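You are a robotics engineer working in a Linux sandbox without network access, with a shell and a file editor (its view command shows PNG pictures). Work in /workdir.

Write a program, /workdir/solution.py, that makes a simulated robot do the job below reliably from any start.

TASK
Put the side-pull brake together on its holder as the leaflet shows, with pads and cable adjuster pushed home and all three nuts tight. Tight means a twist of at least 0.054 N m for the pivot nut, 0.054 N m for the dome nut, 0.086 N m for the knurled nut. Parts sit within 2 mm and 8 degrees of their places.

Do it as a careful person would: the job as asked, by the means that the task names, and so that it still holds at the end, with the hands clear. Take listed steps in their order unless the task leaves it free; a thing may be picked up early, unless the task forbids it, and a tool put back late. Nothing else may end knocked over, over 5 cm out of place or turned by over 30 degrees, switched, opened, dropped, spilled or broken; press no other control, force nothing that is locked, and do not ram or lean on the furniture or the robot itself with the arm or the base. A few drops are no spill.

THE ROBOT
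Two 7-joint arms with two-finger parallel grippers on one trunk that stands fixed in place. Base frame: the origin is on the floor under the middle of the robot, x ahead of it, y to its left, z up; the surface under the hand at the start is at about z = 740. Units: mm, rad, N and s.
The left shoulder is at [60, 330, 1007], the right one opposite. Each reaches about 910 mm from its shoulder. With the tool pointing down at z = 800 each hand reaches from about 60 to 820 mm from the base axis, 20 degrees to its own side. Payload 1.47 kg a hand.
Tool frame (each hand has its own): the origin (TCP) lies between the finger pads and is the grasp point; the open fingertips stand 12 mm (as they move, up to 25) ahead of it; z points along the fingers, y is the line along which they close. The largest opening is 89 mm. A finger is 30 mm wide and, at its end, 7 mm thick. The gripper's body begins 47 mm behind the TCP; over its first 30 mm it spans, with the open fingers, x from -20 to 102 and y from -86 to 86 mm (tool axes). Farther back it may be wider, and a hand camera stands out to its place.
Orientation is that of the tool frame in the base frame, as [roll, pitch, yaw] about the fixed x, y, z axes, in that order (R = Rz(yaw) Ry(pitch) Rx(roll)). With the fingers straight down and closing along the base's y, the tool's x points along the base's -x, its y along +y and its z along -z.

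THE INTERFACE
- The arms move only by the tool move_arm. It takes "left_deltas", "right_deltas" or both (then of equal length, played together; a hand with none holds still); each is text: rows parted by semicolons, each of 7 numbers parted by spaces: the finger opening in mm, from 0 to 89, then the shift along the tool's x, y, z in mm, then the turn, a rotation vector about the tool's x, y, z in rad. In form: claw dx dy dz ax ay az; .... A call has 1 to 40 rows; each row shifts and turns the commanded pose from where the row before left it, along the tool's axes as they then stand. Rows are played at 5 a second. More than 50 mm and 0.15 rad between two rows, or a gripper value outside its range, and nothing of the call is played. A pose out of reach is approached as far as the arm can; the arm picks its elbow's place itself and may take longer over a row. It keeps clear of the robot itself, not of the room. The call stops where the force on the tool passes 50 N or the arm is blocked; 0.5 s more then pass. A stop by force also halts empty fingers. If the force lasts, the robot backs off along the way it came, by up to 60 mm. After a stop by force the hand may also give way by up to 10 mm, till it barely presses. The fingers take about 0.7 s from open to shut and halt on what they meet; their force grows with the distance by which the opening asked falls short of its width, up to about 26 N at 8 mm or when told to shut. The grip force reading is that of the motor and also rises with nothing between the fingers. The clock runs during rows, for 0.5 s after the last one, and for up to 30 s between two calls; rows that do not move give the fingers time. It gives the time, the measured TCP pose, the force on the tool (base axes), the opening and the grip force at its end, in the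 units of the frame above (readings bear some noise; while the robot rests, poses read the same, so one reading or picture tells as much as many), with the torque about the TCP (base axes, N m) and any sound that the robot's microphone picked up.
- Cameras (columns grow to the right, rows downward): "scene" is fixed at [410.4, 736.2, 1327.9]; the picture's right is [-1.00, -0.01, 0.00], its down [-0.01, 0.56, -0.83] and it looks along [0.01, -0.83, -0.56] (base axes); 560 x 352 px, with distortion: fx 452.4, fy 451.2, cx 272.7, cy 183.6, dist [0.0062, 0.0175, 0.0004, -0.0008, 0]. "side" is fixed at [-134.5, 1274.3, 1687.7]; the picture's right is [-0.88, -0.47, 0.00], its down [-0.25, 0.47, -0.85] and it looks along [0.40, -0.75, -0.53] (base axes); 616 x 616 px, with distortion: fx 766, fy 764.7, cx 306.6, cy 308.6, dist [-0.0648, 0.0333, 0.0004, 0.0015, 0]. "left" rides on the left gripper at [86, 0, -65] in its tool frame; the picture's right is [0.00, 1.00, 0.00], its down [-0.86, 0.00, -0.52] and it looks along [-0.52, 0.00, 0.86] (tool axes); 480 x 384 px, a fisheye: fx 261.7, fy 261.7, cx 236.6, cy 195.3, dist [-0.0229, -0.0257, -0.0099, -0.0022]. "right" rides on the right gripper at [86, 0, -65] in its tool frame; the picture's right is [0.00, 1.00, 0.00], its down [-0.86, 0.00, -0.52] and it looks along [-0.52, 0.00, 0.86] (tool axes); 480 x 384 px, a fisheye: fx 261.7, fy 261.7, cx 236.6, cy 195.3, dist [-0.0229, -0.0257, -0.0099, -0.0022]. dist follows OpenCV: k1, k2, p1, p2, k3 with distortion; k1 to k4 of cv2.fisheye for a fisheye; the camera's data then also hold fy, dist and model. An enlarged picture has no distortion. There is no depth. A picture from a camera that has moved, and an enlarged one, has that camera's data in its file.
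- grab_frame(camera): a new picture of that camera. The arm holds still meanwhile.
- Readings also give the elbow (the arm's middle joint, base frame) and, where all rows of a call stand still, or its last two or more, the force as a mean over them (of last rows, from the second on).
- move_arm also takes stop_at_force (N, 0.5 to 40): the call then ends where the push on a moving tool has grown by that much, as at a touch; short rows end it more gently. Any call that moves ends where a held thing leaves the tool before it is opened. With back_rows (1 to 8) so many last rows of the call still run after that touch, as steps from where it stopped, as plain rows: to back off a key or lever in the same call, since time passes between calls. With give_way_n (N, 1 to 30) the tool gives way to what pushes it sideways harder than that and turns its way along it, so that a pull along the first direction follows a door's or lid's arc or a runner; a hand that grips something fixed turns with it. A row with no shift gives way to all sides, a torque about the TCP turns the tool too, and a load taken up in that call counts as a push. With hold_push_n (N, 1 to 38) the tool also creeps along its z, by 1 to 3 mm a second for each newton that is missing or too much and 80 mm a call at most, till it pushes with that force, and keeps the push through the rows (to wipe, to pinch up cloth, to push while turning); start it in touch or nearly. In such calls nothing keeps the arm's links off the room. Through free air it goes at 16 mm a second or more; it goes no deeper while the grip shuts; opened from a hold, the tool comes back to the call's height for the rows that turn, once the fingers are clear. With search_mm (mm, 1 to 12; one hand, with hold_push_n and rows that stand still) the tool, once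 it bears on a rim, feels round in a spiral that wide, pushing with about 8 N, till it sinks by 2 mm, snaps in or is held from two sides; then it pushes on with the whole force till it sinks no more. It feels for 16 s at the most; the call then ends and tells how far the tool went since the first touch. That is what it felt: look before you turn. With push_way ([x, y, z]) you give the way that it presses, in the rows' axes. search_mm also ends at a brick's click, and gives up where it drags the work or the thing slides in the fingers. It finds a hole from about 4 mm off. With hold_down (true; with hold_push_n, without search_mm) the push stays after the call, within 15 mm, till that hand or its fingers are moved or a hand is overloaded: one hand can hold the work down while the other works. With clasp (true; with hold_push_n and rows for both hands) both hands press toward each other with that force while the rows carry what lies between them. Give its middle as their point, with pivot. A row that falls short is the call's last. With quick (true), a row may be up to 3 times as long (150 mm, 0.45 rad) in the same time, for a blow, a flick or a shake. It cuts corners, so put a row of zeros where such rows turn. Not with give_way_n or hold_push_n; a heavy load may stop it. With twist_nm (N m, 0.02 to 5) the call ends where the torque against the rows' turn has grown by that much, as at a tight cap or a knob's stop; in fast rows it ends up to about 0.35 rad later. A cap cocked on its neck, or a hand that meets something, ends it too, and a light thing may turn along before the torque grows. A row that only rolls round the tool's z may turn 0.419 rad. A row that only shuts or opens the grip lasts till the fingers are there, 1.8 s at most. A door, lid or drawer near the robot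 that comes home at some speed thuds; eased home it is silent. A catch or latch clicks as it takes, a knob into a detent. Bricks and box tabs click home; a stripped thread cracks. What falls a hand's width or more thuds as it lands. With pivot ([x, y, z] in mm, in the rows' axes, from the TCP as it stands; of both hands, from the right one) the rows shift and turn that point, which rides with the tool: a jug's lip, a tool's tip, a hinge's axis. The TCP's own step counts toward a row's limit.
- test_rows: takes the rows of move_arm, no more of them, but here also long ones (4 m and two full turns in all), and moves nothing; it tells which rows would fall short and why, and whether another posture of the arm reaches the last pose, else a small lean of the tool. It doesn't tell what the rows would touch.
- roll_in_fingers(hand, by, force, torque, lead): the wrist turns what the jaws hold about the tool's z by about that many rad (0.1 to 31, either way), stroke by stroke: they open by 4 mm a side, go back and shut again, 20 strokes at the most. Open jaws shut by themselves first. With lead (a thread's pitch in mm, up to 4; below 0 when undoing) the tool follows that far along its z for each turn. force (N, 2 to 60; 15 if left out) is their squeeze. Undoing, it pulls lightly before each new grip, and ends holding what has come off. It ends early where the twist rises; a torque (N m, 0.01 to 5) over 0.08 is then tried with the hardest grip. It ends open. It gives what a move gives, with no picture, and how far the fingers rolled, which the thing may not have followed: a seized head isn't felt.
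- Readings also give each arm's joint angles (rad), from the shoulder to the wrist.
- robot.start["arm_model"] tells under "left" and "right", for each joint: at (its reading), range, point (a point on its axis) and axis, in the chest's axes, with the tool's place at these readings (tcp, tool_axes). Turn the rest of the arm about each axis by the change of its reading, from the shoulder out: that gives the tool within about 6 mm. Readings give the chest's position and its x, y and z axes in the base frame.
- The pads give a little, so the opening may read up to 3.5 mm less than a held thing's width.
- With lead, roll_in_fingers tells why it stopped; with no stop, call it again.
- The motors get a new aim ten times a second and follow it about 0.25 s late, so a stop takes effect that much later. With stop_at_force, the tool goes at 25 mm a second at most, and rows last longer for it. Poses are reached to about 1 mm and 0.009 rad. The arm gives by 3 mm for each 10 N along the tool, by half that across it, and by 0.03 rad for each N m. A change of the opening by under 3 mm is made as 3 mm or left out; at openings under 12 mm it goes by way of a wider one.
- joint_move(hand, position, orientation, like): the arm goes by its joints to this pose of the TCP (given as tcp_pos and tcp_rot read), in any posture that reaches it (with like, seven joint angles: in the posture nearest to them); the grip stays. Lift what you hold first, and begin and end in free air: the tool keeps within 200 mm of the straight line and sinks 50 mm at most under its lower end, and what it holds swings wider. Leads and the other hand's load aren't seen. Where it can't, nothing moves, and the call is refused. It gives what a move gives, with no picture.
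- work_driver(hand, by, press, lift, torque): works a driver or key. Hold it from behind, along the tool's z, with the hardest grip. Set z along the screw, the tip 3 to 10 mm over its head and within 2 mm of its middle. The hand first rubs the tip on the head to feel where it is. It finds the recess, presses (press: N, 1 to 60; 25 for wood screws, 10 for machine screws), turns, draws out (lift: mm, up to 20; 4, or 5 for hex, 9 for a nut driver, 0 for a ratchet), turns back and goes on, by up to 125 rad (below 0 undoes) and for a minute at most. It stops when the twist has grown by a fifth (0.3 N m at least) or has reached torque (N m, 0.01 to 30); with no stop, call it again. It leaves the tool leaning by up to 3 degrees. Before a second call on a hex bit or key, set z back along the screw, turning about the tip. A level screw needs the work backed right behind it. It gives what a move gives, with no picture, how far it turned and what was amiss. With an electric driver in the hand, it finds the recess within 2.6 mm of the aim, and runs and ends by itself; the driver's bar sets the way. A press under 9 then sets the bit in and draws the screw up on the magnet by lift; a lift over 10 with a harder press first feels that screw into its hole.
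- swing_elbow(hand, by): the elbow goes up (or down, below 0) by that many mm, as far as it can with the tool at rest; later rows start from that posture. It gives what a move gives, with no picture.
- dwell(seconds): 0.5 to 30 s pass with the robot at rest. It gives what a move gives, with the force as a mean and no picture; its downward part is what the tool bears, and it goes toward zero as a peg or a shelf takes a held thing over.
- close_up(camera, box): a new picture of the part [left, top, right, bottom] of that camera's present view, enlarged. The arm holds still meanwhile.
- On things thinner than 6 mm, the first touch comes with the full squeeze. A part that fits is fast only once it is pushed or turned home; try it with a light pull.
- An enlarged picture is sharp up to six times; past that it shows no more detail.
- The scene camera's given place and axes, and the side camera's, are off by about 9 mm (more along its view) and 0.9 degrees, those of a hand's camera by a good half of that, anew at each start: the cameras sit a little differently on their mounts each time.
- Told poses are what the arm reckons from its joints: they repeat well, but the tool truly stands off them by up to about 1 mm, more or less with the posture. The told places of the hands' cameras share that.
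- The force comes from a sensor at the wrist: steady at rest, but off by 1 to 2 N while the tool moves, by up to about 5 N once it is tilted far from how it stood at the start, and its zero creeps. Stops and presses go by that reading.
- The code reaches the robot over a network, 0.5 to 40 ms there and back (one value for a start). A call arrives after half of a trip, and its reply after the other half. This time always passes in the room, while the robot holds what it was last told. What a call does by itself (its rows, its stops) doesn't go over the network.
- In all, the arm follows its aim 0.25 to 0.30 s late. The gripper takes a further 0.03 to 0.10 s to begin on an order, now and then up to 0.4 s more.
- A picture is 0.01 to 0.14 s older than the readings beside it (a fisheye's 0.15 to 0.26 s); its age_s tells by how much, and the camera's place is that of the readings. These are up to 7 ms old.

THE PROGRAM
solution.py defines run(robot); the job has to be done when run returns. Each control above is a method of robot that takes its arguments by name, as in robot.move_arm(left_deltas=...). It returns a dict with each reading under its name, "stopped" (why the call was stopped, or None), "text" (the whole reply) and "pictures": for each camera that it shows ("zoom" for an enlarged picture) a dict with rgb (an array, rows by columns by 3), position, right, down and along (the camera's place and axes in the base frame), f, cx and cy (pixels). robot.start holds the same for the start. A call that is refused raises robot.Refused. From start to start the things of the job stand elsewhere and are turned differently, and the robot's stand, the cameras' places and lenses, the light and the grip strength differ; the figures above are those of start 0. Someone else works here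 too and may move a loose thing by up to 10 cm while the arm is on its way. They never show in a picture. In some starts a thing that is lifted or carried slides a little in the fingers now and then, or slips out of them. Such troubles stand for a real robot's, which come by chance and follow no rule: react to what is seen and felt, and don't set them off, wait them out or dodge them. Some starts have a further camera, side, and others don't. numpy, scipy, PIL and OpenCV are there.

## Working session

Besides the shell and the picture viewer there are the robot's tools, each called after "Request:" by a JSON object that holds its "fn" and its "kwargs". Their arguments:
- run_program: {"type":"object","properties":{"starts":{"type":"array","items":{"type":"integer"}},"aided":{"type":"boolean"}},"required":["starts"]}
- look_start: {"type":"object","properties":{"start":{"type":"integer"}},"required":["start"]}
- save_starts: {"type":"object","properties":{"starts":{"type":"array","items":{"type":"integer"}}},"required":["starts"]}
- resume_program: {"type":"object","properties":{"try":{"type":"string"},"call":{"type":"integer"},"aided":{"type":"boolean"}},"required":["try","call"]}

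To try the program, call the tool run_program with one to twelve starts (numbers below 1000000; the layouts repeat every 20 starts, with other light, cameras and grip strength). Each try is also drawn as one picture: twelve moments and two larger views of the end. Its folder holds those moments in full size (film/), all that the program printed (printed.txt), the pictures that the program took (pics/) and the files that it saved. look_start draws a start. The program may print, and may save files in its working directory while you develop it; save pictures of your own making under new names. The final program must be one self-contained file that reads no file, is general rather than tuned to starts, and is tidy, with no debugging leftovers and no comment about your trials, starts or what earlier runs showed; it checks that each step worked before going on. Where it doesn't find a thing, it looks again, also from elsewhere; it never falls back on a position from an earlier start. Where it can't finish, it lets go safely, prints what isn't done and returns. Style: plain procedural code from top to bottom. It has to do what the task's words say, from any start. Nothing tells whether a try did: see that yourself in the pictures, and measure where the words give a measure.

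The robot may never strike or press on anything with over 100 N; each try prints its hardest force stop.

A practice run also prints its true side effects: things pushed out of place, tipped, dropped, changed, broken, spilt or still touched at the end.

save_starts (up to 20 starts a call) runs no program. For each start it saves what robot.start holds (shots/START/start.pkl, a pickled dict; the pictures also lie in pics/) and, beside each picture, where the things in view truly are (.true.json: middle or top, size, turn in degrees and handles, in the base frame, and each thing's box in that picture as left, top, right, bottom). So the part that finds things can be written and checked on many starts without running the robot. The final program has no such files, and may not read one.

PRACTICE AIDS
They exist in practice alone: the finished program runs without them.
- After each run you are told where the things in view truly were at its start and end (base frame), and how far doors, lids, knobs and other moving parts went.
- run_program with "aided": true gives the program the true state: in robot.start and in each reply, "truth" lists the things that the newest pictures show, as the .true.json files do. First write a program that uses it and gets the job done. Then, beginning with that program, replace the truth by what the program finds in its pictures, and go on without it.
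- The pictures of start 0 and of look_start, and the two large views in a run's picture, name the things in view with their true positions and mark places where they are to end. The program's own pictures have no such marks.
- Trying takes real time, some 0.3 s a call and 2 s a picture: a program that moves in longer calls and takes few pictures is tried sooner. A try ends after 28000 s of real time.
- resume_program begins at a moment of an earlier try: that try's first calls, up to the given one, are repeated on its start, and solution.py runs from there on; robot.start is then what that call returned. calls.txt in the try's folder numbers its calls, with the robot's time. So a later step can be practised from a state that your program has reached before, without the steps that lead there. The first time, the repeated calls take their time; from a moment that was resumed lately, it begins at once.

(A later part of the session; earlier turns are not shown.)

```bash
cd /workdir; cat src/a_geom.py src/b_fit.py
```

```text
from types import SimpleNamespace

import numpy as np
import cv2
from scipy.interpolate import CubicSpline
from scipy.spatial.transform import Rotation

X, Y, Z = np.eye(3)


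# ---------------------------------------------------------------- frames

def unit(v):
    v = np.asarray(v, float)
    return v / np.maximum(np.linalg.norm(v, axis=-1, keepdims=True), 1e-12)


def frame(p=(0, 0, 0), R=None):
    T = np.eye(4)
    T[:3, 3] = p
    if R is not None:
        T[:3, :3] = R
    return T


def shift(x=0.0, y=0.0, z=0.0):
    return frame((x, y, z))


def turn(axis, angle=1.0):
    return frame(R=cv2.Rodrigues(np.asarray(axis, float) * angle)[0])


def nudge(v):
    """The frame of a shift v[:3] and a rotation vector v[3:]."""
    return frame(v[:3], cv2.Rodrigues(np.array(v[3:6], float))[0])


def inv(T):
    return frame(-T[:3, :3].T @ T[:3, 3], T[:3, :3].T)


def apply(T, points):
    return np.asarray(points, float) @ T[:3, :3].T + T[:3, 3]


def rotvec(T):
    return Rotation.from_matrix(T[:3, :3]).as_rotvec()


def wrap(angle):
    return (angle + np.pi) % (2 * np.pi) - np.pi


def heading(v):
    return np.arctan2(v[1], v[0])


def tilt(T):
    return np.arccos(np.clip(T[2, 2], -1, 1))


def swing(a, b):
    """The shortest rotation that takes direction a to direction b."""
    a, b = unit(a), unit(b)
    axis = np.cross(a, b)
    if np.linalg.norm(axis) < 1e-9:
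        axis = np.cross(a, X if abs(a[0]) < 0.9 else Y)
    return turn(unit(axis), np.arccos(np.clip(a @ b, -1, 1)))


# ---------------------------------------------------------------- shapes
# A shape is a list of lofts; a loft is an array of rings (rings x corners x 3) with convex bands between them.

def lathe(profile, T=np.eye(4), n=24, phase=0.0):
    """A body of revolution about the z axis of T from (radius, height) pairs; n = 6 gives a hexagon."""
    a = phase + np.arange(n) * 2 * np.pi / n
    grow = 1.0 if n < 12 else 2 / (1 + np.cos(np.pi / n))
    return apply(T, [np.c_[grow * r * np.cos(a), grow * r * np.sin(a), np.full(n, z)] for r, z in profile])


def post(x, y, r, z0, z1, n=24):
    return lathe([(r, z0), (r, z1)], shift(x, y), n)


def prism(outline, z0, z1, T=np.eye(4)):
    return apply(T, [np.c_[outline, np.full(len(outline), z)] for z in (z0, z1)])


def box(x0, x1, y0, y1, z0, z1):
    return prism([(x0, y0), (x1, y0), (x1, y1), (x0, y1)], z0, z1)


def tube(knots, bands=10, n=12):
    """A bent bar of oval section through knots (x, y, z, half width, half height)."""
    spline = CubicSpline(np.linspace(0, 1, len(knots)), np.array(knots, float))
    s = np.linspace(0, 1, bands + 1)
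    k, along = spline(s), unit(spline(s, 1)[:, :3])
    side = unit(np.cross(Z, along))
    up = np.cross(along, side)
    a = np.arange(n)[None, :, None] * 2 * np.pi / n
    return k[:, None, :3] + (side * k[:, 3:4])[:, None] * np.cos(a) + (up * k[:, 4:5])[:, None] * np.sin(a)


def placed(T, shape):
    return [apply(T, loft) for loft in shape]


def mesh(shape, holes=()):
    """Edges (ends and the normals of both faces) and convex blocks of a shape; holes are rims (frame, radius)."""
    edges, blocks = [], []
    for rings in shape:
        nxt = np.roll(rings, -1, 1)
        middle = rings.mean(1, keepdims=True)
        flat = unit(np.cross(rings - middle, nxt - middle).sum(1, keepdims=True))
        way = np.sign(((middle[-1] - middle[0]) * flat.mean(0)).sum())
        flat = way * flat
        side = way * unit(np.cross(nxt[1:] - rings[:-1], rings[1:] - nxt[:-1]))
        ones = np.ones((1, rings.shape[1], 1))
        below, above = np.concatenate([-flat[:1] * ones, side]), np.concatenate([side, flat[-1:] * ones])
        edges.append(np.stack([rings[:-1], rings[1:], np.roll(side, 1, 1), side], 2).reshape(-1, 4, 3))
        edges.append(np.stack([rings, nxt, below, above], 2).reshape(-1, 4, 3))
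        for k in range(len(side)):
            normals = np.concatenate([side[k], -flat[k], flat[k + 1]])
            reach = (normals @ rings[k:k + 2].reshape(-1, 3).T).max(1)
            blocks.append(np.c_[normals, reach][np.arange(26) % len(normals)])
    for T, radius in holes:
        rim = lathe([(radius, 0)], T)[0]
        up = np.tile(T[:3, 2], (len(rim), 1))
        edges.append(np.stack([rim, np.roll(rim, -1, 0), up, np.zeros_like(up)], 1))
    return {"shape": shape, "edges": np.concatenate(edges), "blocks": np.array(blocks, np.float32)}


def hidden(points, eye, blocks, slack=0.15):
    """Which points are behind one of the convex blocks, as seen from eye."""
    if len(points) == 0:
        return np.zeros(0, bool)
    normals = blocks[..., :3]
    room = (blocks[..., 3] - slack - normals @ eye.astype(np.float32))[..., None]
    rate = normals @ (points - eye).T.astype(np.float32)
    t = room / np.where(np.abs(rate) < 1e-6, np.float32(1e-6), rate)
    enter = np.where(rate < 0, t, 0).max(1)
    leave = np.where(rate >= 0, t, 1).min(1)
    return (enter < np.minimum(leave, 1)).any(0)


# ---------------------------------------------------------------- fitting shapes to pictures
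# A view is a dict: rgb, f, cx, cy and cam, the camera's frame (x right, y down, z along) in the base frame.

def project(view, points):
    """Pixels of points that are given in the camera's frame."""
    return points[..., :2] / np.maximum(points[..., 2:], 1.0) * view["f"] + (view["cx"], view["cy"])


def pixels(view, points):
    return project(view, apply(inv(view["cam"]), points))


def on_level(view, uv, z):
    """Where the rays through pixels uv meet the level plane at height z."""
    uv = np.asarray(uv, float)
    rays = np.concatenate([(uv - (view["cx"], view["cy"])) / view["f"], np.ones(uv.shape[:-1] + (1,))], -1)
    rays = rays @ view["cam"][:3, :3].T
    eye = view["cam"][:3, 3]
    return eye + rays * ((z - eye[2]) / np.minimum(rays[..., 2:], -1e-3))


def tones(view):
    """The picture in lightness and two colour channels, with the dark range stretched."""
    if "tones" not in view:
        c = cv2.GaussianBlur(np.log(view["rgb"].astype(np.float32) + 25), (0, 0), 0.9)
        mix = np.array([[0.33, 0.34, 0.33], [1.0, -1.0, 0.0], [0.4, 0.4, -0.8]], np.float32)
        view["tones"] = c @ mix.T
    return view["tones"]


def outline(view, model, T, covers=(), spacing=5.0):
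    """Points on the visible edges of a model whose frame in the camera's frame is T.

    Returns their places on the model, their pixels, the edges' normals in the picture (outward on the
    silhouette), which of them are on the silhouette, and (edge index, share of its length).
    """
    edges = model["edges"]
    eye = inv(T)[:3, 3]
    sight = unit(eye - edges[:, :2].mean(1))
    f1, f2 = (edges[:, 2] * sight).sum(1), (edges[:, 3] * sight).sum(1)
    sharp = (edges[:, 2] * edges[:, 3]).sum(1) < 0.6
    rim = f1 * f2 < 0
    index = np.flatnonzero(rim | (sharp & (np.maximum(f1, f2) > 0.15)))
    ends = project(view, apply(T, edges[index, :2]))
    length = np.linalg.norm(ends[:, 1] - ends[:, 0], axis=1)
    total = np.cumsum(np.minimum(length, 2000))
    marks = np.arange(spacing / 2, total[-1], spacing)
    k = np.searchsorted(total, marks)
    share = 1 - (total[k] - marks) / np.minimum(length[k], 2000)
    e = edges[index[k]]
    points = e[:, 0] + (e[:, 1] - e[:, 0]) * share[:, None]
    seen = apply(T, points)
    uv = project(view, seen)
    h, w = view["rgb"].shape[:2]
    keep = (uv[:, 0] > 4) & (uv[:, 0] < w - 5) & (uv[:, 1] > 4) & (uv[:, 1] < h - 5) & (seen[:, 2] > 20)
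    keep[keep] = ~hidden(points[keep], eye, model["blocks"])
    for cover, C in covers:
        keep[keep] = ~hidden(apply(inv(C), seen[keep]), inv(C)[:3, 3], cover["blocks"], cover.get("slack", 0.15))
    normal = unit(ends[k, 1] - ends[k, 0])[:, ::-1] * (1, -1)
    outward = project(view, apply(T, points + 0.1 * (e[:, 2] + e[:, 3]))) - uv
    normal *= np.where((normal * outward).sum(1) < 0, -1, 1)[:, None]
    return points[keep], uv[keep], normal[keep], rim[index[k]][keep], (index[k][keep], share[keep])


def profiles(image, uv, normal, reach):
    """The image along each normal, from -reach to +reach pixels."""
    steps = np.arange(-reach, reach + 1)
    total = 0
    for aside in (-1.5, 0, 1.5):
        at = (uv + aside * normal[:, ::-1] * (1, -1))[:, None] + normal[:, None] * steps[:, None]
        total = total + cv2.remap(image, at.astype(np.float32), None, cv2.INTER_LINEAR, borderMode=cv2.BORDER_REPLICATE)
    return total / 3


def find_edges(view, uv, normal, reach):
    """For each point, how far along its normal the best edge lies, and how clear it is (0 to 1)."""
    line = profiles(tones(view), uv, normal, reach + 2)
    slope = np.linalg.norm(line[:, 2:] - line[:, :-2], axis=2) / 2
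    mid = slope[:, 1:-1]
    peak = (mid >= slope[:, :-2]) & (mid > slope[:, 2:])
    steps = np.arange(-reach, reach + 1)
    clear = mid ** 2 / (mid ** 2 + 0.03 ** 2)
    k = (peak * clear * mid ** 0.3 * np.exp(-1.2 * (steps / reach) ** 2)).argmax(1)
    i = np.arange(len(k))
    a, b, c = slope[i, k], slope[i, k + 1], slope[i, k + 2]
    fine = np.clip((a - c) / np.minimum(2 * (a - 2 * b + c), -1e-9), -0.5, 0.5)
    return steps[k] + fine, (clear * peak)[i, k]


def fit(sights, start, spread, reaches=(12, 8, 5, 3, 3), spacing=5.0):
    """Adjusts parameters until the models' edges lie on the pictures' edges.

    sights(q) lists (view, model, the model's frame in the camera's frame, covers). spread is how far each
    parameter may be from start. Returns the parameters and the share of the edges that were found.
    """
    q, spread = np.array(start, float), np.array(spread, float)
    quality = 0.0
    for reach in reaches:
        found = []
        for view, model, T, covers in sights(q):
            points, uv, normal = outline(view, model, T, covers, spacing)[:3]
            offset, clear = find_edges(view, uv, normal, reach) if len(uv) else (np.zeros(0), np.zeros(0))
            found.append((points, normal, (uv * normal).sum(1) + offset, clear))
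        clear = np.concatenate([f[3] for f in found])
        if len(clear) < 12:
            return q, 0.0

        def misses(p):
            return np.concatenate([(project(s[0], apply(s[2], f[0])) * f[1]).sum(1) - f[2]
                                   for s, f in zip(sights(p), found)])

        miss = misses(q)
        J = np.stack([(misses(q + 1e-4 * spread * d) - miss) * 1e4 for d in np.eye(len(q))], 1)
        step = np.zeros(len(q))
        for width in (0.6 * reach, 0.4 * reach, 0.25 * reach, 0.25 * reach):
            weight = 0.1 * clear / (1 + ((miss + J @ step) / width) ** 2) ** 2
            step = -np.linalg.solve((J.T * weight) @ J + np.eye(len(q)), (J.T * weight) @ miss + (q - start) / spread)
        q = q + step * spread
        quality = float(np.mean(clear * np.exp(-0.5 * ((miss + J @ step) / 1.2) ** 2)))
    return q, quality
```

```bash
cd /workdir; cat src/c_models.py src/d_motion.py
```

```text
# ---------------------------------------------------------------- the things of the job
# Site frame: its origin is where the pivot bolt's axis meets the board's top, x points from the rim block to the
# bolt, z up. A part's frame has its origin under the middle of its hole and stands as the site frame does once
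# the part is fitted. All in mm.

PLATE_TOP, BOLT_TOP, SHOE_TOP, STUD_TOP, BOARD_THICK = 16.0, 60.0, 18.0, 17.0, 9.0
PLATE = (-75, 47, -62, 74)
BOARD = (-180, 100, -245, 245)
STUD = (-4.3, 56.5)
SHOE_X, SHOE_BACK = -52.2, 23.8
BARREL = shift(36.0, 56.5, 2.8) @ turn(Y, np.pi / 2)
PEGS = {"first brass washer": (-15, 125), "nylon washer": (-15, 170), "second brass washer": (-15, 215),
        "cable washer": (-75, 125), "dome nut": (-75, 170), "pivot nut": (-75, 215), "return spring": (60, 140)}
PEG_TOP = 8.0
CRADLE = shift(-140.5, 215, 6.5) @ turn(Y, np.pi / 2)


def holder_shape():
    shape = [box(*PLATE, 0, 15.6), lathe([(2.95, 15.6), (2.95, 59), (2.0, BOLT_TOP)]),
             post(-0.45, 42.2, 3.5, 15.6, 32.45), post(27.75, 34.15, 3.5, 15.6, 40.4),
             box(-60, -44.25, -9.05, 9.05, 17.6, 41.7), box(-60.25, -44.15, -17.1, 17.1, 15.6, 17.6)]
    for s in (-1, 1):
        shape.append(lathe([(2.3, 15.6), (2.3, 22.5), (1.8, 23.35)], shift(-52.2, s * 30.15), 16))
        shape.append(lathe([(1.85, 15.6), (1.85, 28.7), (1.45, 29.7)], shift(-26.1, s * 16.55), 16))
    return shape


def rack_shape():
    """The pegs, stands and sockets on the board."""
    shape = [post(x, y, 4.5 if "nut" in name else 6, 0, PEG_TOP, 12) for name, (x, y) in PEGS.items()]
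    for x, y, top, lever in ((65, -185.5, 16, (0, 42)), (-35, -185.5, 24, (28, 34))):
        shape += [post(x, y, 7.5, 0, top, 12), post(x, y, 2.5, top, top + 4, 12),
                  post(x + lever[0], y + lever[1], 3.5, 0, top, 12)]
    for y in (95, 150):
        shape.append(box(-151, -129, y - 11.5, y + 11.5, 0, 8))
    return shape + [box(-140.5, -127.5, y, y + 2.5, 0, 3.5) for y in (206, 221.5)]


def shoe_shape(s, top):
    """The pad's shoe with the lug and nut behind it; s is the side of the rim that it is on."""
    shape = [box(SHOE_X - 8.1, SHOE_X + 8.1, *sorted((s * SHOE_BACK, s * 26)), top - 34, top),
             box(-60, -43.3, *sorted((s * 26, s * 30.3)), -0.6, 6.5),
             lathe([(4.1, 30.3), (4.1, 34.6)], shift(SHOE_X, 0, 3) @ turn(X, -s * np.pi / 2), 6, np.pi / 6)]
    for k in (-1, 1):
        wall = [(8.2, SHOE_BACK), (6.7, 17.55), (4.7, 17.55), (6.15, SHOE_BACK)]
        shape.append(prism([(SHOE_X + k * x, s * y) for x, y in wall], top - 34, top))
    return shape


def ring(radius, height, hole, n=24):
    return mesh([lathe([(radius, 0), (radius, height)], n=n)], [(shift(z=height), hole), (turn(X, np.pi), hole)])


BOW = np.array([(-1.5, 5.1, 3, 6.5, 3.0), (-7.6, 19.4, 3, 6.5, 2.95), (-20.3, 31.0, 3, 5.8, 2.7),
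                (-35.3, 32.4, 3, 5.0, 2.4), (-45.8, 28.1, 3, 4.0, 2.6)])
RED_BARS = [BOW * (1, -1, 1, 1, 1), np.array([(-0.2, 5.2, 3, 6.45, 2.85), (1.65, 21.3, 3, 6.05, 2.85),
                                              (0.35, 36.8, 3, 5.65, 2.6), (-3.4, 54, 3, 5.4, 2.6)])]
SILVER_BARS = [BOW, np.array([(3.3, 2.8, 3, 6.6, 3.0), (17.9, 16.4, 3, 6.05, 2.9), (27.1, 33.8, 3, 5.7, 2.6),
                              (30.2, 52, 2.8, 5.2, 2.65)])]
WIRE = np.array([(3.5, 6, 3, 1, 1), (8.5, 12.5, 3, 1, 1), (10.3, 19.5, 3, 1, 1), (7.5, 25.7, 3, 1, 1),
                 (1.5, 27.8, 3, 1, 1), (-6, 25.5, 3, 1, 1), (-14.5, 22, 3, 1, 1), (-22.5, 20.8, 3, 1, 1),
                 (-31, 20.8, 3, 1, 1)])
HUB, HUB_HOLES = post(0, 0, 8.95, 0.1, 5.8), [(shift(z=5.8), 3.3), (turn(X, np.pi), 3.3)]

HOLDER = mesh(holder_shape())
RACK = mesh(rack_shape())
MODELS = {
    "spacer": ring(9, 8, 3.3),
    "spring": mesh([post(0, 0, 8, 0, 6), tube(WIRE, 12, 6), tube(WIRE * (1, -1, 1, 1, 1), 12, 6)],
                   [(shift(z=6), 3.3), (turn(X, np.pi), 3.3)]),
    "brass": ring(8.5, 2, 3.3),
    "nylon": ring(8.5, 2, 3.3),
    "steel": ring(7.5, 2, 3.3),
    "red": mesh([HUB, post(*STUD, 7.5, 0.1, 6), lathe([(2.95, 6), (2.95, 15.9), (2.0, STUD_TOP)], shift(*STUD), 16),
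                 tube(RED_BARS[0]), tube(RED_BARS[1], 6)] + shoe_shape(-1, SHOE_TOP), HUB_HOLES),
    "silver": mesh([HUB, lathe([(6.75, -12), (6.75, 0)], BARREL), tube(SILVER_BARS[0]), tube(SILVER_BARS[1], 6)]
                   + shoe_shape(1, SHOE_TOP - 8),
                   HUB_HOLES + [(BARREL, 3.7), (BARREL @ shift(z=-12) @ turn(X, np.pi), 3.7)]),
    "nut": ring(5.77, 5, 3.0, 6),
    "dome": mesh([lathe([(5.77, 0), (5.77, 5)], n=6),
                  lathe([(4.7, 5), (4.7, 6.3), (4.3, 8.1), (3.3, 9.6), (1.8, 10.65), (0.3, 11)], n=16)],
                 [(turn(X, np.pi), 3.0)]),
    "knurled": ring(8, 8, 3.3),
    "pad": mesh([box(-6.5, 0.5, -4.5, 4.5, 0, 42), prism([(0.5, -4.5), (6.5, -6), (6.5, 6), (0.5, 4.5)], 0, 42)]),
    "adjuster": mesh([post(0, 0, 6.5, 0, 13.2), lathe([(2.0, -18), (2.85, -17), (2.85, 0)], n=16)]),
}


# ---------------------------------------------------------------- the hand

DOWN = frame(R=np.diag([-1.0, 1.0, -1.0]))
LENS = frame((86.5, 0, -65), np.c_[Y, unit((-0.8557, 0, -0.5175)), unit((-0.5175, 0, 0.8557))])


def tip(opening):
    """How far the fingertips stand ahead of the TCP."""
    return -30.4 + np.sqrt(55.0 ** 2 - (opening / 2 - 8.7) ** 2)


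def finger_model(opening):
    """Both fingers with their pads, in the tool's frame."""
    shape = []
    for half, end, near, far in ((15.5, tip(opening), 2.2, 7.25), (14.65, tip(opening) - 1.05, 0.15, 2.2)):
        corner = [(half - 2.2 + 2.2 * np.cos(a), end - 2.2 + 2.2 * np.sin(a)) for a in (0, np.pi / 4, np.pi / 2)]
        plate = [(half, end - 38)] + corner + [(-x, z) for x, z in corner[::-1]] + [(-half, end - 38)]
        shape += [prism(plate, s * (opening / 2 + near), s * (opening / 2 + far), turn(X, np.pi / 2)) for s in (-1, 1)]
    return mesh(shape)


def knuckle_model(opening):
    """Blocks that hold the linkage behind the fingertips and the gripper's body."""
    shape = [box(-40, 24, -60, 60, -90, -45)]
    for s in (-1, 1):
        shape.append(box(-13, 13, *sorted((s * (opening / 2 + 7), s * (opening / 2 + 16))), -40, tip(opening) - 11))
        shape.append(box(-17, 17, *sorted((s * (opening / 2 - 1), s * (opening / 2 + 42))), -60, tip(opening) - 27))
    return mesh(shape)


def hand_boxes(opening):
    """The room that the hand takes: middles and half sizes of boxes in the tool's frame."""
    w, t = opening / 2, tip(opening)
    spans = [(-20, 22, -58, 58, -75, -46), (-42, 42, -62, 62, -260, -75), (40, 106, -19, 19, -125, -48)]
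    for s in (-1, 1):
        for x, near, far, z0, z1 in ((15.3, 0, 7.3, t - 13, t), (15.3, 0, 13, t - 30, t - 13),
                                     (15.3, 0, 22, t - 45, t - 30), (17, 0, 42, -62, t - 45)):
            spans.append((-x, x, *sorted((s * (w + near), s * (w + far))), z0, z1))
    spans = np.array(spans, float).reshape(-1, 3, 2)
    return spans.mean(2), np.diff(spans, axis=2)[..., 0] / 2


# ---------------------------------------------------------------- moving

class Trouble(Exception):
    """A step did not go as planned; it is looked at again and retried."""


world = SimpleNamespace(robot=None, reply=None, hands=[], parts=[], leaflet=None)


def note(*words):
    print(*words)


def new_hand(name):
    side = 1 if name == "left" else -1
    hand = SimpleNamespace(name=name, side=side, lens=np.eye(4), mount=LENS, bias=np.eye(4), site=None,
                           opening=89.0, held=None, board=None)
    hand.aim = tool(hand)
    return hand


def read(hand, what):
    return world.reply[f"{hand.name}_{what}"]


def told_tool(hand):
    return frame(read(hand, "tcp_pos"), Rotation.from_euler("xyz", read(hand, "tcp_rot")).as_matrix())


def tool(hand):
    """Where the tool is, in the same reckoning as the hand's camera."""
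    T = told_tool(hand)
    return frame(T[:3, 3] + hand.bias[:3, 3], hand.bias[:3, :3] @ T[:3, :3])


def width(hand):
    return read(hand, "gripper_width")


def stance(position, yaw, way=-Z):
    """A tool frame: turned by yaw from the pose with the camera toward the robot, then leaned to point along way."""
    return shift(*position) @ swing(-Z, way) @ turn(Z, yaw) @ DOWN


def yaw_of(hand, T):
    """The yaw of a tool frame, counted within the range that this hand's wrist can go through."""
    yaw = heading(-(swing(T[:3, 2], -Z) @ T)[:3, 0])
    return hand.side * (2.5 + wrap(hand.side * yaw - 2.5))


def line(hand, start, goal, step, swivel):
    """Frames from start to goal, at most step mm and swivel rad apart."""
    yaws = yaw_of(hand, start), yaw_of(hand, goal)
    lean = np.arccos(np.clip(start[:3, 2] @ goal[:3, 2], -1, 1))
    n = int(np.ceil(max(np.linalg.norm(goal[:3, 3] - start[:3, 3]) / step,
                        (abs(yaws[1] - yaws[0]) + lean) / swivel, 0.5) - 1e-6))
    return [stance(start[:3, 3] + s * (goal[:3, 3] - start[:3, 3]), yaws[0] + s * (yaws[1] - yaws[0]),
                   start[:3, 2] + s * (goal[:3, 2] - start[:3, 2])) for s in np.arange(1, n + 1) / n]


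def as_rows(hand, frames):
    """The rows that lead through frames, and the commanded pose after each."""
    rows, aims, aim = [], [], hand.aim
    for T in frames:
        step = inv(aim) @ T
        row = np.r_[step[:3, 3].round(1), rotvec(step).round(3)]
        aim = aim @ nudge(row)
        rows.append(" ".join(f"{v:.3f}" for v in (hand.opening, *row)))
        aims.append(aim)
    return rows, aims


def path(hand, goals, step, swivel):
    frames = [hand.aim]
    for goal in goals:
        frames += line(hand, frames[-1], goal, step, swivel)
    return frames[1:]


def reachable(hand, goals):
    frames = path(hand, goals, 400, 0.8)
    try:
        reply = world.robot.test_rows(**{f"{hand.name}_deltas": ";".join(as_rows(hand, frames)[0])})
    except world.robot.Refused:
        return False
    return "every row is in reach" in reply["text"]


def play(hand, frames, **options):
    """Plays frames; returns why the arm stopped early, or None."""
    for first in range(0, len(frames), 40):
        rows, aims = as_rows(hand, frames[first:first + 40])
        start = hand.aim
        world.reply = world.robot.move_arm(**{f"{hand.name}_deltas": ";".join(rows)}, **options)
        stopped, now = world.reply["stopped"], tool(hand)
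        hand.aim = aims[-1]
        miss = now[:3, 3] - hand.aim[:3, 3]
        if stopped and "stop_at_force" in options and np.abs(rotvec(inv(start) @ hand.aim)).max() < 0.02:
            way = unit(hand.aim[:3, 3] - start[:3, 3])
            hand.aim = shift(*way * (miss @ way)) @ hand.aim
        elif stopped or "hold_push_n" in options:
            hand.aim = now
        elif np.linalg.norm(miss) > 8 or np.linalg.norm(rotvec(inv(now) @ hand.aim)) > 0.06:
            hand.aim = now
            return "the arm fell short"
        elif np.linalg.norm(read(hand, "ft_force")) < 2.5 and len(set(rows)) > 1:
            hand.aim = hand.aim @ nudge(0.3 * np.r_[(inv(hand.aim) @ now)[:3, 3], rotvec(inv(hand.aim) @ now)])
        if stopped:
            return stopped
    return None


def move(hand, *goals, step=40.0):
    """Goes through goals in free air and comes to rest."""
    frames = path(hand, goals, step, 0.14)
    stopped = play(hand, frames + frames[-1:] * 2)
    if stopped:
        raise Trouble(stopped)


def set_fingers(hand, opening):
    rows = 3 + int(abs(opening - width(hand)) / 25)
    hand.opening = float(np.clip(opening, 0, 89))
    return play(hand, [hand.aim] * rows)


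def raised(T, dz):
    return shift(z=dz) @ T
```

```bash
cd /workdir; cat src/e_look.py devhooks.py collect.py dev.py mont.py tr.py
```

```text
# ---------------------------------------------------------------- looking

def camera(hand):
    return tool(hand) @ hand.mount


def picture(hand, window):
    """An enlarged picture of a window of the hand's camera; also brings the tool's reading in line with it."""
    shot = world.robot.close_up(camera=hand.name, box=[float(v) for v in window])["pictures"]["zoom"]
    u, _, v = np.linalg.svd(np.c_[shot["right"], shot["down"], shot["along"]])
    view = {key: shot[key] for key in ("rgb", "f", "cx", "cy")}
    view.update(told=frame(shot["position"], u @ v), opening=width(hand), hand=hand.name)
    view["cam"] = view["told"] @ hand.lens
    view["tool"] = view["cam"] @ inv(hand.mount)
    before, told = tool(hand), told_tool(hand)
    hand.bias = frame(view["tool"][:3, 3] - told[:3, 3], view["tool"][:3, :3] @ told[:3, :3].T)
    hand.aim = tool(hand) @ inv(before) @ hand.aim
    return view


def look(hand, point, half):
    """An enlarged picture of about half mm to each side of a point."""
    lens = world.robot.start["pictures"][hand.name]
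    at = apply(inv(camera(hand)), point)
    angle = np.arctan2(np.hypot(at[0], at[1]), at[2])
    radius = lens["f"] * angle * (1 + lens["dist"][0] * angle ** 2 + lens["dist"][1] * angle ** 4)
    rows, columns = lens["rgb"].shape[:2]
    reach = float(np.clip(lens["f"] * half / np.linalg.norm(at), 36, rows / 2 - 20))
    u, v = np.clip(unit(at[:2]) * radius + (lens["cx"], lens["cy"]), reach, (columns - reach, rows - reach))
    return picture(hand, (u - reach, v - reach, u + reach, v + reach))


def own_fingers(hand, view):
    """The hand's fingers as covers for outline."""
    if "fingers" not in view:
        view["fingers"] = [finger_model(view["opening"]), knuckle_model(view["opening"])]
        for model in view["fingers"]:
            model["slack"] = -0.5
    return [(model, inv(hand.mount)) for model in view["fingers"]]


def vantage(hand, point, yaw, distance, lean=0.0, above=0.25):
    """The tool frame from which the camera sees point at this distance, a little clear of the fingers."""
    T = turn(Z, yaw) @ turn(Y, lean) @ DOWN
    return shift(*point - apply(T @ hand.mount, distance * unit((0, -above, 1)))) @ T


def chroma(rgb):
    """Lightness, red over green and green over blue, as logarithms."""
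    c = np.log(cv2.GaussianBlur(rgb.astype(np.float32), (0, 0), 1.0) + 12)
    return np.stack([c.mean(2), c[..., 0] - c[..., 1], c[..., 1] - c[..., 2]], -1)


def spot_holder(view, top):
    """The middle and the heading of the blue plate in a wide view, or None."""
    c = chroma(view["rgb"])
    blue = cv2.morphologyEx((c[..., 1] + c[..., 2] < -0.25).astype(np.uint8), cv2.MORPH_OPEN, np.ones((3, 3)))
    best = None
    for contour in cv2.findContours(blue, cv2.RETR_EXTERNAL, cv2.CHAIN_APPROX_NONE)[0]:
        points = on_level(view, contour[:, 0], top)[:, :2].astype(np.float32)
        middle, size, angle = cv2.minAreaRect(points)
        misfit = abs(min(size) - 126) + abs(max(size) - 138) + 100 * (1 - cv2.contourArea(points) / max(np.prod(size), 1))
        if misfit < 45 and (best is None or misfit < best[0]):
            best = misfit, np.array(middle), np.radians(angle + (90 if size[0] > size[1] else 0))
    return best and best[1:]


def find_site(hand):
    """Roughly where the holder stands, looked for from above."""
    board_top = 740 + BOARD_THICK
    for x, y in ((400, 60), (320, 160), (480, 160), (400, -80)):
        move(hand, stance((x, hand.side * y, 1020), 0))
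        seen = spot_holder(picture(hand, (60, 5, 415, 360)), board_top + PLATE_TOP)
        if seen is None:
            continue
        view = look(hand, (*seen[0], board_top + PLATE_TOP), 105)
        tries = []
        for angle in seen[1] + np.arange(4) * np.pi / 2:
            S = shift(*seen[0], board_top) @ turn(Z, angle) @ shift(14, -6)
            q, quality = fit(lambda q: [(view, HOLDER, inv(view["cam"]) @ S @ nudge(q), own_fingers(hand, view))],
                             np.zeros(6), (8, 8, 8, 0.01, 0.01, 0.05), (20, 14, 9, 6, 4, 3))
            tries.append((quality, S @ shift(*q[:3]) @ turn(Z, q[5])))
        quality, S = max(tries, key=lambda t: t[0])
        if quality > 0.45:
            return S, view
    raise Trouble("the holder was not found")


def calibrate(hand):
    """Finds how the camera really sits on the hand, from the holder seen all round and from the fingers."""
    S, first = find_site(hand)
    middle = apply(S, (-14, 6, 25))
    holder_views, finger_views = [first], []
    for yaw, distance, opening in ((0, 210, 89), (1.5, 260, 60), (3.0, 210, 30)):
        goal = vantage(hand, middle, hand.side * yaw, distance)
        if reachable(hand, [goal]):
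            hand.opening = opening
            move(hand, goal)
            holder_views.append(look(hand, middle, 90))
            finger_views.append(look(hand, apply(tool(hand), (0, 0, tip(opening))), 16 + opening / 2))
    fingers = [(finger_model(v["opening"]), knuckle_model(v["opening"])) for v in finger_views]

    def sights(q, with_fingers=True):
        lens, site = nudge(q[:6]), S @ shift(*q[6:9]) @ turn(Z, q[9])
        T = inv(shift(*q[10:]) @ LENS @ lens)
        return ([(v, HOLDER, inv(v["told"] @ lens) @ site, own_fingers(hand, v)) for v in holder_views]
                + [(v, f, T, [(k, T)]) for v, (f, k) in zip(finger_views, fingers) if with_fingers])

    spread = (6, 6, 6, 0.01, 0.01, 0.01, 8, 8, 8, 0.02, 1.5, 0.5, 1.5)
    q, _ = fit(lambda q: sights(q, False), np.zeros(13), spread, (50, 40, 30, 20, 14, 9, 6), 8)
    hand.mount = LENS @ nudge(q[:6])
    q, quality = fit(sights, q, spread, (22, 16, 11, 7, 5, 3, 3), 6)
    hand.lens, hand.mount = nudge(q[:6]), shift(*q[10:]) @ LENS @ nudge(q[:6])
    hand.site = S @ shift(*q[6:9]) @ turn(Z, q[9])
    note("calibrated", hand.name, len(holder_views), (q * np.r_[1, 1, 1, 1e3, 1e3, 1e3, 1, 1, 1, 1e3, 1, 1, 1]).round(2), round(quality, 2), hand.site[:3, 3].round(2))
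    if quality < 0.45 or len(holder_views) < 3:
        raise Trouble("the camera could not be calibrated")
    look(hand, middle, 90)


# ======== development hooks
import pickle as _pk
np.set_printoptions(precision=2,suppress=True,linewidth=200)
_LOG=open('log.txt','w'); _VIEWS=[]; TAG=['']
def note(*w): print('%.0f'%world.reply['clock'],*w,file=_LOG,flush=True)
_picture=picture
def picture(hand,window):
    v=_picture(hand,window)
    k={a:b for a,b in v.items() if a!='rgb'}; k['jpg']=cv2.imencode('.png',v['rgb'])[1]; k['tag']=TAG[0]; k['mount']=hand.mount; k['site']=hand.site; k['clock']=world.reply['clock']; k['n']=v['n']=len(_VIEWS)
    _VIEWS.append(k); return v
def dump(extra=None): _pk.dump(dict(views=_VIEWS,extra=extra),open('views.pkl','wb'))
def run(robot):
    world.robot=robot; world.reply=robot.start
    world.hands=L,R=[new_hand('left'),new_hand('right')]
    park=lambda h: move(h,stance((280,h.side*470,1020),0))
    truth={}
    def upd():
        for t in robot.grab_frame(camera='side').get('truth',[])+robot.start['truth']: truth[(t['name'],tuple(t['centre']))]=t
    upd()
    try:
      for h,o in ((R,L),(L,R)):
        park(o); TAG[0]='cal'; calibrate(h); h.opening=89
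        TAG[0]='survey'
        for x,y in ((-200,130),(-90,130)):
            move(h,stance(apply(h.site,(x,h.side*y,240)),0)); picture(h,(75,0,400,325))
        for t in list(truth.values()):
            p=np.array(t['centre'])
            mine=(p[1]>h.site[1,3]-30)==(h is L)
            if mine and t['name'] in('pivot spacer','red brake arm','silver brake arm','brake pad','knurled nut'):
                TAG[0]=(t['name'],t['centre'],t['yaw'],t['tilt'])
                for yaw in (0,1.6):
                    g=vantage(h,p,h.side*yaw,220)
                    if reachable(h,[g]): move(h,g); look(h,p,75 if 'arm' in t['name'] else 40)
                    else: note('unreachable',t['name'],p,yaw)
        if h is L:
            for nm,p in (('pegs',(-45,170,8)),('spring',(50,140,8)),('adjuster',(-143,215,6))):
                TAG[0]=nm; p=apply(h.site,p); move(h,vantage(h,p,0,210)); look(h,p,70 if nm=='pegs' else 40)
    finally: dump(list(truth.values()))
import pickle,json,glob,sys
exec(open('/workdir/src/a_geom.py').read()); exec(open('/workdir/src/b_fit.py').read())
from PIL import Image
from mont import mont
np.set_printoptions(precision=2,suppress=True,linewidth=160)
def told(z):
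    R=np.c_[z['right'],z['down'],z['along']]; u,_,v=np.linalg.svd(R)
    return frame(z['position'],u@v)
def loadv(f):
    z=json.load(open(f+'.json')); z['rgb']=np.array(Image.open(f+'.png').convert('RGB')); z['told']=told(z); z['cam']=z['told']; return z
def loadp(f):
    P=pickle.load(open(f,'rb'))
    for z in P: z['told']=told(z); z['cam']=z['told']
    return P
def draw(view,items,scale=1,img=None,crop=False):
    im=cv2.resize(view['rgb'],None,fx=scale,fy=scale,interpolation=cv2.INTER_CUBIC) if img is None else img
    U=[]
    for it in items:
        model,T=it[:2]; covers=it[2] if len(it)>2 else ()
        uv=outline(view,model,T,covers,4/scale)[1]; U.append(uv)
        for u in uv:
            x,y=np.round((u+0.5)*scale-0.5).astype(int); im[y:y+1,x:x+1]=(0,255,0)
            if scale==1: im[y:y+1,x:x+2]=(0,255,0)
    if crop:
        U=np.concatenate(U)*scale; lo=U.min(0);hi=U.max(0);c=(lo+hi)/2;r=(hi-lo).max()/2+15
        im=cv2.getRectSubPix(im,(int(2*r),int(2*r)),(float(int(c[0]))+.5,float(int(c[1]))+.5))
    return im
def fitshape(build,p0,ps,sights,q0,qs,reaches=(10,7,5,4,3,3,3),spacing=4,verbose=True):
    """joint fit of shape params p (dict of arrays) and pose params q; sights(q)->[(view,key,T,covers)], build(p)->{key:model}"""
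    keys=list(p0); sizes=[np.size(p0[k]) for k in keys]
    flat=lambda d:np.concatenate([np.broadcast_to(np.array(d[k],float),np.shape(p0[k])).ravel() for k in keys])
    def un(v):
        o={};i=0
        for k,n in zip(keys,sizes): o[k]=v[i:i+n].reshape(np.shape(p0[k])) if np.ndim(p0[k]) else v[i]; i+=n
        return o
    x0=np.r_[flat(p0),q0]; sp=np.r_[flat({k:ps.get(k,ps.get('*',1.0)) for k in keys}),qs]; n=sum(sizes); x=x0.copy()
    for reach in reaches:
        M=build(un(x[:n])); found=[]
        for view,key,T,covers in sights(x[n:]):
            pts,uv,nr,rim,(ei,sh)=outline(view,M[key],T,covers,spacing)
            off,cl=find_edges(view,uv,nr,reach) if len(uv) else (np.zeros(0),np.zeros(0))
            found.append((ei,sh,nr,(uv*nr).sum(1)+off,cl))
        cl=np.concatenate([f[4] for f in found])
        def misses(x,M=None):
            M=M or build(un(x[:n])); o=[]
            for (view,key,T,_),(ei,sh,nr,t,_) in zip(sights(x[n:]),found):
                e=M[key]['edges'][ei]; o.append((project(view,apply(T,e[:,0]+(e[:,1]-e[:,0])*sh[:,None]))*nr).sum(1)-t)
            return np.concatenate(o)
        m=misses(x,M)
        J=np.stack([(misses(x+1e-4*sp*d,M if i>=n else None)-m)*1e4 if sp[i]>1e-5 else 0*m for i,d in enumerate(np.eye(len(x)))],1)
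        st=np.zeros(len(x))
        for w in (0.6*reach,0.4*reach,0.25*reach,0.25*reach):
            W=0.1*cl/(1+((m+J@st)/w)**2)**2
            st=-np.linalg.solve((J.T*W)@J+np.eye(len(x)),(J.T*W)@m+(x-x0)/np.maximum(sp,1e-9))
        x=x+st*sp; r=m+J@st
        if verbose: print(reach,'quality %.3f'%np.mean(cl*np.exp(-.5*(r/1.2)**2)),'med %.2f'%np.median(np.abs(r[cl>.5])),len(r))
    return un(x[:n]),x[n:]
def show(p):
    for k,v in p.items(): print(k,'=',np.round(v,2).tolist())
def rect(view,T,half,n=480,grid=2):
    g=(np.arange(n)+.5)/n*2*half-half; xx,yy=np.meshgrid(g,-g)
    uv=project(view,apply(T,np.stack([xx,yy,0*xx],-1))).astype(np.float32)
    im=cv2.remap(view['rgb'],uv,None,cv2.INTER_CUBIC)
    if grid:
      for a in np.arange(-(half//grid)*grid,half,grid):
        for b in np.arange(-(half//grid)*grid,half,grid):
            i=int((half-b)/2/half*n); j=int((a+half)/2/half*n)
            im[i:i+2,j:j+2]=(255,0,255) if a==0 or b==0 else (0,255,0)
    return im
import sys
from PIL import Image, ImageDraw
def mont(fs,out,cols=3,size=480,rot=0):
    ims=[Image.open(f).convert('RGB') if isinstance(f,str) else Image.fromarray(f) for f in fs]
    rows=(len(ims)+cols-1)//cols
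    h=max(int(i.size[1]*size/i.size[0]) for i in ims)
    W=Image.new('RGB',(size*min(cols,len(ims)),h*rows))
    for k,i in enumerate(ims):
        i=i.resize((size,int(i.size[1]*size/i.size[0])),Image.LANCZOS)
        if rot: i=i.rotate(rot)
        if isinstance(fs[k],str): ImageDraw.Draw(i).text((3,3),fs[k].split('/')[-1][:-4],fill=(255,255,0))
        W.paste(i,(size*(k%cols),h*(k//cols)))
    W.save(out)
if __name__=='__main__':
    mont(sys.argv[4:],sys.argv[1],int(sys.argv[2]),int(sys.argv[3]))
import json,glob,pickle
def truth(s):
    best={}
    out=[]
    for c in ['scene','right','left','side']:
        try: t=json.load(open(f'shots/{s}/pics/000_{c}.true.json'))['things']
        except: continue
        for x in t:
            k=(x['name'],tuple(x['centre']))
            if k not in best: best[k]=x; out.append(x)
    return out
if __name__=='__main__':
  for s in range(20):
    st=pickle.load(open(f'shots/{s}/start.pkl','rb'))
    print('==',s,list(st['pictures']),st['left_tcp_pos'],st['right_tcp_pos'],st['chest position'],st['pictures']['scene']['position'])
    print('; '.join(f"{x['name'].replace('brake ','')} {[int(v) for v in x['centre']]} y{x['yaw']:.0f} t{x['tilt']}" for x in sorted(truth(s),key=lambda x:x['name'])))
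```

View /workdir/start0/pics/000_scene.png

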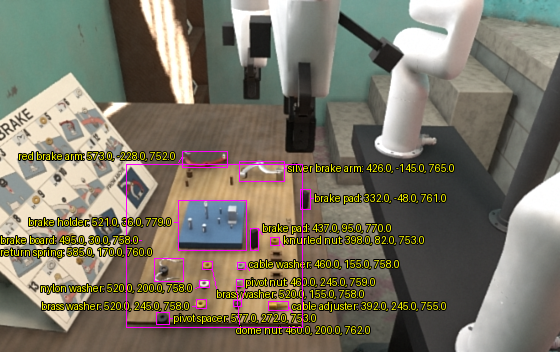

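```bash
cd /workdir; ls runs pics | head -80; cat runs/008_start5/log.txt; tail -5 runs/008_start5/calls.txt | cut -c1-400; python3 tr.py | cut -c1-700 | head -12
```

```text
pics:
a.png
b.png
leaf.png

runs:
002_start0
003_start0
004_start3
005_start3
006_start3
007_start3
008_start5
12 calibrated right 4 [ 7.3   6.66  2.62 -0.8   5.42 -4.25  6.63  9.41  2.63  6.94  0.72 -0.15 -0.17] 0.76 [536.19 -19.08 750.87]
37 35.8 s close_up
38 35.8 s test_rows
39 39.1 s move_arm
40 39.1 s close_up
41 41.7 s move_arm
== 0 ['scene', 'right', 'left', 'side'] [377.5, 267.8, 1100.0] [446.1, -121.4, 995.5] [-0.0, -0.0, 1007.1] [ 410.4  736.2 1327.9]
board [495, 30, 758] y-90 t0; holder [521, 36, 779] y-90 t0; pad [332, -48, 761] y128 t0; pad [437, 95, 770] y28 t0; brass washer [520, 245, 758] y-90 t0; brass washer [520, 155, 758] y-90 t0; cable adjuster [392, 245, 755] y-90 t90; cable washer [460, 155, 758] y-90 t0; dome nut [460, 200, 762] y-90 t0; knurled nut [398, 82, 753] y-174 t0; nylon washer [520, 200, 758] y-90 t0; pivot nut [460, 245, 759] y-90 t0; pivot spacer [577, 272, 753] y47 t0; red arm [573, -228, 752] y42 t8; return spring [585, 170, 760] y-90 t0; silver arm [426, -145, 765] y-99 t1
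== 1 ['scene', 'right', 'left', 'side'] [446.6, 121.6, 989.9] [423.7, -185.8, 1078.8] [-0.2, -0.2, 1007.0] [ 278.6  659.3 1206.9]
board [445, -120, 758] y-90 t0; holder [471, -114, 779] y-90 t0; pad [433, 144, 761] y-179 t0; pad [368, -153, 770] y62 t0; brass washer [470, 95, 758] y-90 t0; brass washer [470, 5, 758] y-90 t0; cable adjuster [342, 95, 755] y-90 t90; cable washer [410, 5, 758] y-90 t0; dome nut [410, 50, 762] y-90 t0; knurled nut [385, -62, 753] y-42 t0; nylon washer [470, 50, 758] y-90 t0; pivot nut [410, 95, 759] y-90 t0; pivot spacer [517, 111, 753] y-100 t0; red arm [544, -299, 759] y-12 t16; return spring [535, 20, 760] y-90 t0; silver arm [399, -277, 756] y146 t23
== 2 ['scene', 'right', 'left', 'side'] [398.7, 235.9, 1046.8] [444.8, -127.4, 1050.2] [0.2, -0.1, 1007.0] [ 476.5  656.2 1435.1]
board [495, 30, 758] y-90 t0; holder [521, 36, 779] y-90 t0; pad [344, 96, 761] y-37 t0; pad [516, 124, 770] y-23 t0; brass washer [520, 245, 758] y-90 t0; brass washer [520, 155, 758] y-90 t0; cable adjuster [392, 245, 755] y-90 t90; cable washer [460, 155, 758] y-90 t0; dome nut [460, 200, 762] y-90 t0; knurled nut [430, 9, 753] y36 t0; nylon washer [520, 200, 758] y-90 t0; pivot nut [460, 245, 759] y-90 t0; pivot spacer [634, 170, 753] y36 t0; red arm [590, -148, 759] y-24 t16; return spring [585, 170, 760] y-90 t0; silver arm [414, -212, 751] y6 t14
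== 3 ['scene', 'right', 'left', 'side'] [416.1, 201.2, 1056.5] [413.4, -208.3, 1031.7] [-0.0, 0.1, 1007.1] [ 582.1  433.8 1554.1]
board [545, -70, 758] y-90 t0; holder [571, -64, 779] y-90 t0; pad [382, 125, 761] y-168 t0; pad [473, -12, 770] y-47 t0; brass washer [570, 145, 758] y-90 t0; brass washer [570, 55, 758] y-90 t0; cable adjuster [442, 145, 755] y-90 t90; cable washer [510, 55, 758] y-90 t0; dome nut [510, 100, 762] y-90 t0; knurled nut [451, -96, 753] y-141 t0; nylon washer [570, 100, 758] y-90 t0; pivot nut [510, 145, 759] y-90 t0; pivot spacer [702, 51, 744] y-110 t0; red arm [624, -242, 766] y-90 t0; return spring [635, 70, 760] y-90 t0; silver arm [447, -214, 756] y-101 t23
== 4 ['scene', 'right', 'left', 'side'] [399.5, 234.0, 1099.9] [448.3, -115.3, 1035.6] [0.1, -0.1, 1006.9] [ 220.7  769.4 1053.3]
board [495, -20, 758] y-90 t0; holder [521, -14, 779] y-90 t0; pad [332, -80, 761] y34 t0; pad [412, 103, 770] y12 t0; brass washer [520, 195, 758] y-90 t0; brass washer [520, 105, 758] y-90 t0; cable adjuster [392, 195, 755] y-90 t90; cable washer [460, 105, 758] y-90 t0; dome nut [460, 150, 762] y-90 t0; knurled nut [608, 52, 753] y-71 t0; nylon washer [520, 150, 758] y-90 t0; pivot nut [460, 195, 759] y-90 t0; pivot spacer [603, 212, 753] y-151 t0; red arm [574, -192, 766] y-90 t0; return spring [585, 120, 760] y-90 t0; silver arm [337, -176, 751] y131 t30
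== 5 ['scene', 'right', 'left', 'side'] [374.6, 272.0, 1099.8] [443.0, -134.6, 1013.2] [-0.2, -0.3, 1007.1] [ 262.2  628.5 1411.2]
board [495, -20, 758] y-90 t0; holder [521, -14, 779] y-90 t0; pad [475, 244, 761] y12 t0; pad [428, -96, 770] y-176 t0; brass washer [520, 195, 758] y-90 t0; brass washer [520, 105, 758] y-90 t0; cable adjuster [392, 195, 755] y-90 t90; cable washer [460, 105, 758] y-90 t0; dome nut [460, 150, 762] y-90 t0; knurled nut [420, -40, 753] y-125 t0; nylon washer [520, 150, 758] y-90 t0; pivot nut [460, 195, 759] y-90 t0; pivot spacer [571, 230, 749] y5 t52; red arm [605, -271, 756] y91 t16; return spring [585, 120, 760] y-90 t0; silver arm [438, -247, 752] y-158 t28
```

```bash
cd /workdir; sed -i 's/park=lambda h: move(h,stance((280,h.side\*470,1020),0))/park=lambda h: move(h,stance((330,h.side*470,1000),h.side*1.0))/' collect.py; cat src/[a-e]_*.py devhooks.py collect.py > solution.py; grep -n "park=" solution.py
```

```text
663:    park=lambda h: move(h,stance((330,h.side*470,1000),h.side*1.0))
```

Request:
{"fn": "run_program", "kwargs": {"starts": [5,7], "aided": true}}

```text
start 5: the program ran to its end; ended at 88 s after 85 calls; force stops 0; side effects: none; picture: runs/009_start5/film.png
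truly, at the start (base frame, mm): pivot spacer middle [571.0, 230.0, 749.0], turned 5.0 degrees; return spring middle [585.0, 120.0, 760.0], turned -90.0 degrees; brass washer middle [520.0, 195.0, 758.0], turned -90.0 degrees; red brake arm middle [605.0, -271.0, 756.0], turned 91.0 degrees; nylon washer middle [520.0, 150.0, 758.0], turned -90.0 degrees; silver brake arm middle [438.0, -247.0, 752.0], turned -158.0 degrees; brass washer middle [520.0, 105.0, 758.0], turned -90.0 degrees; brake pad middle [475.0, 244.0, 761.0], turned 12.0 degrees; brake pad middle [428.0, -96.0, 770.0], turned -176.0 degrees; cable adjuster middle [392.0, 195.0, 755.0], turned -90.0 degrees; cable washer middle [460.0, 105.0, 758.0], turned -90.0 degrees; pivot nut middle [460.0, 195.0, 759.0], turned -90.0 degrees; dome nut middle [460.0, 150.0, 762.0], turned -90.0 degrees; knurled nut middle [420.0, -40.0, 753.0], turned -125.0 degrees; brake holder middle [521.0, -14.0, 779.0], turned -90.0 degrees; brake board middle [495.0, -20.0, 758.0], turned -90.0 degrees
truly, at the end (base frame, mm): pivot spacer middle [571.0, 230.0, 749.0], turned 5.0 degrees; return spring middle [585.0, 120.0, 760.0], turned -90.0 degrees; brass washer middle [520.0, 195.0, 758.0], turned -90.0 degrees; red brake arm middle [605.0, -271.0, 756.0], turned 91.0 degrees; nylon washer middle [520.0, 150.0, 758.0], turned -90.0 degrees; silver brake arm middle [438.0, -247.0, 752.0], turned -158.0 degrees; brass washer middle [520.0, 105.0, 758.0], turned -90.0 degrees; brake pad middle [475.0, 244.0, 761.0], turned 12.0 degrees; brake pad middle [428.0, -96.0, 770.0], turned -176.0 degrees; cable adjuster middle [392.0, 195.0, 755.0], turned -90.0 degrees; cable washer middle [460.0, 105.0, 758.0],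 turned -90.0 degrees; pivot nut middle [460.0, 195.0, 759.0], turned -90.0 degrees; dome nut middle [460.0, 150.0, 762.0], turned -90.0 degrees; knurled nut middle [420.0, -40.0, 753.0], turned -125.0 degrees; brake holder middle [521.0, -14.0, 779.0], turned -90.0 degrees; brake board middle [495.0, -20.0, 758.0], turned -90.0 degrees

start 7: the program ran to its end; ended at 95 s after 90 calls; force stops 0; side effects: none; picture: runs/009_start7/film.png
truly, at the start (base frame, mm): pivot spacer middle [693.0, 125.0, 749.0], turned 92.0 degrees; return spring middle [635.0, 120.0, 760.0], turned -90.0 degrees; brass washer middle [570.0, 195.0, 758.0], turned -90.0 degrees; red brake arm middle [611.0, -267.0, 754.0], turned 0.0 degrees; nylon washer middle [570.0, 150.0, 758.0], turned -90.0 degrees; silver brake arm middle [420.0, -193.0, 751.0], turned 116.0 degrees; brass washer middle [570.0, 105.0, 758.0], turned -90.0 degrees; brake pad middle [375.0, 145.0, 745.0], turned -110.0 degrees; brake pad middle [468.0, 51.0, 770.0], turned 144.0 degrees; cable adjuster middle [442.0, 195.0, 755.0], turned -90.0 degrees; cable washer middle [510.0, 105.0, 758.0], turned -90.0 degrees; pivot nut middle [510.0, 195.0, 759.0], turned -90.0 degrees; dome nut middle [510.0, 150.0, 762.0], turned -90.0 degrees; knurled nut middle [471.0, -47.0, 753.0], turned 17.0 degrees; brake holder middle [571.0, -14.0, 779.0], turned -90.0 degrees; brake board middle [545.0, -20.0, 758.0], turned -90.0 degrees
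truly, at the end (base frame, mm): pivot spacer middle [693.0, 125.0, 749.0], turned 92.0 degrees; return spring middle [635.0, 120.0, 760.0], turned -90.0 degrees; brass washer middle [570.0, 195.0, 758.0], turned -90.0 degrees; red brake arm middle [611.0, -267.0, 754.0], turned 0.0 degrees; nylon washer middle [570.0, 150.0, 758.0], turned -90.0 degrees; silver brake arm middle [420.0, -193.0, 751.0], turned 116.0 degrees; brass washer middle [570.0, 105.0, 758.0], turned -90.0 degrees; brake pad middle [375.0, 145.0, 745.0], turned -110.0 degrees; brake pad middle [468.0, 51.0, 770.0], turned 144.0 degrees; cable adjuster middle [442.0, 195.0, 755.0], turned -90.0 degrees; cable washer middle [510.0, 105.0, 758.0], turned -90.0 degrees; pivot nut middle [510.0, 195.0, 759.0], turned -90.0 degrees; dome nut middle [510.0, 150.0, 762.0], turned -90.0 degrees; knurled nut middle [471.0, -47.0, 753.0], turned 17.0 degrees; brake holder middle [571.0, -14.0, 779.0], turned -90.0 degrees; brake board middle [545.0, -20.0, 758.0], turned -90.0 degrees
```

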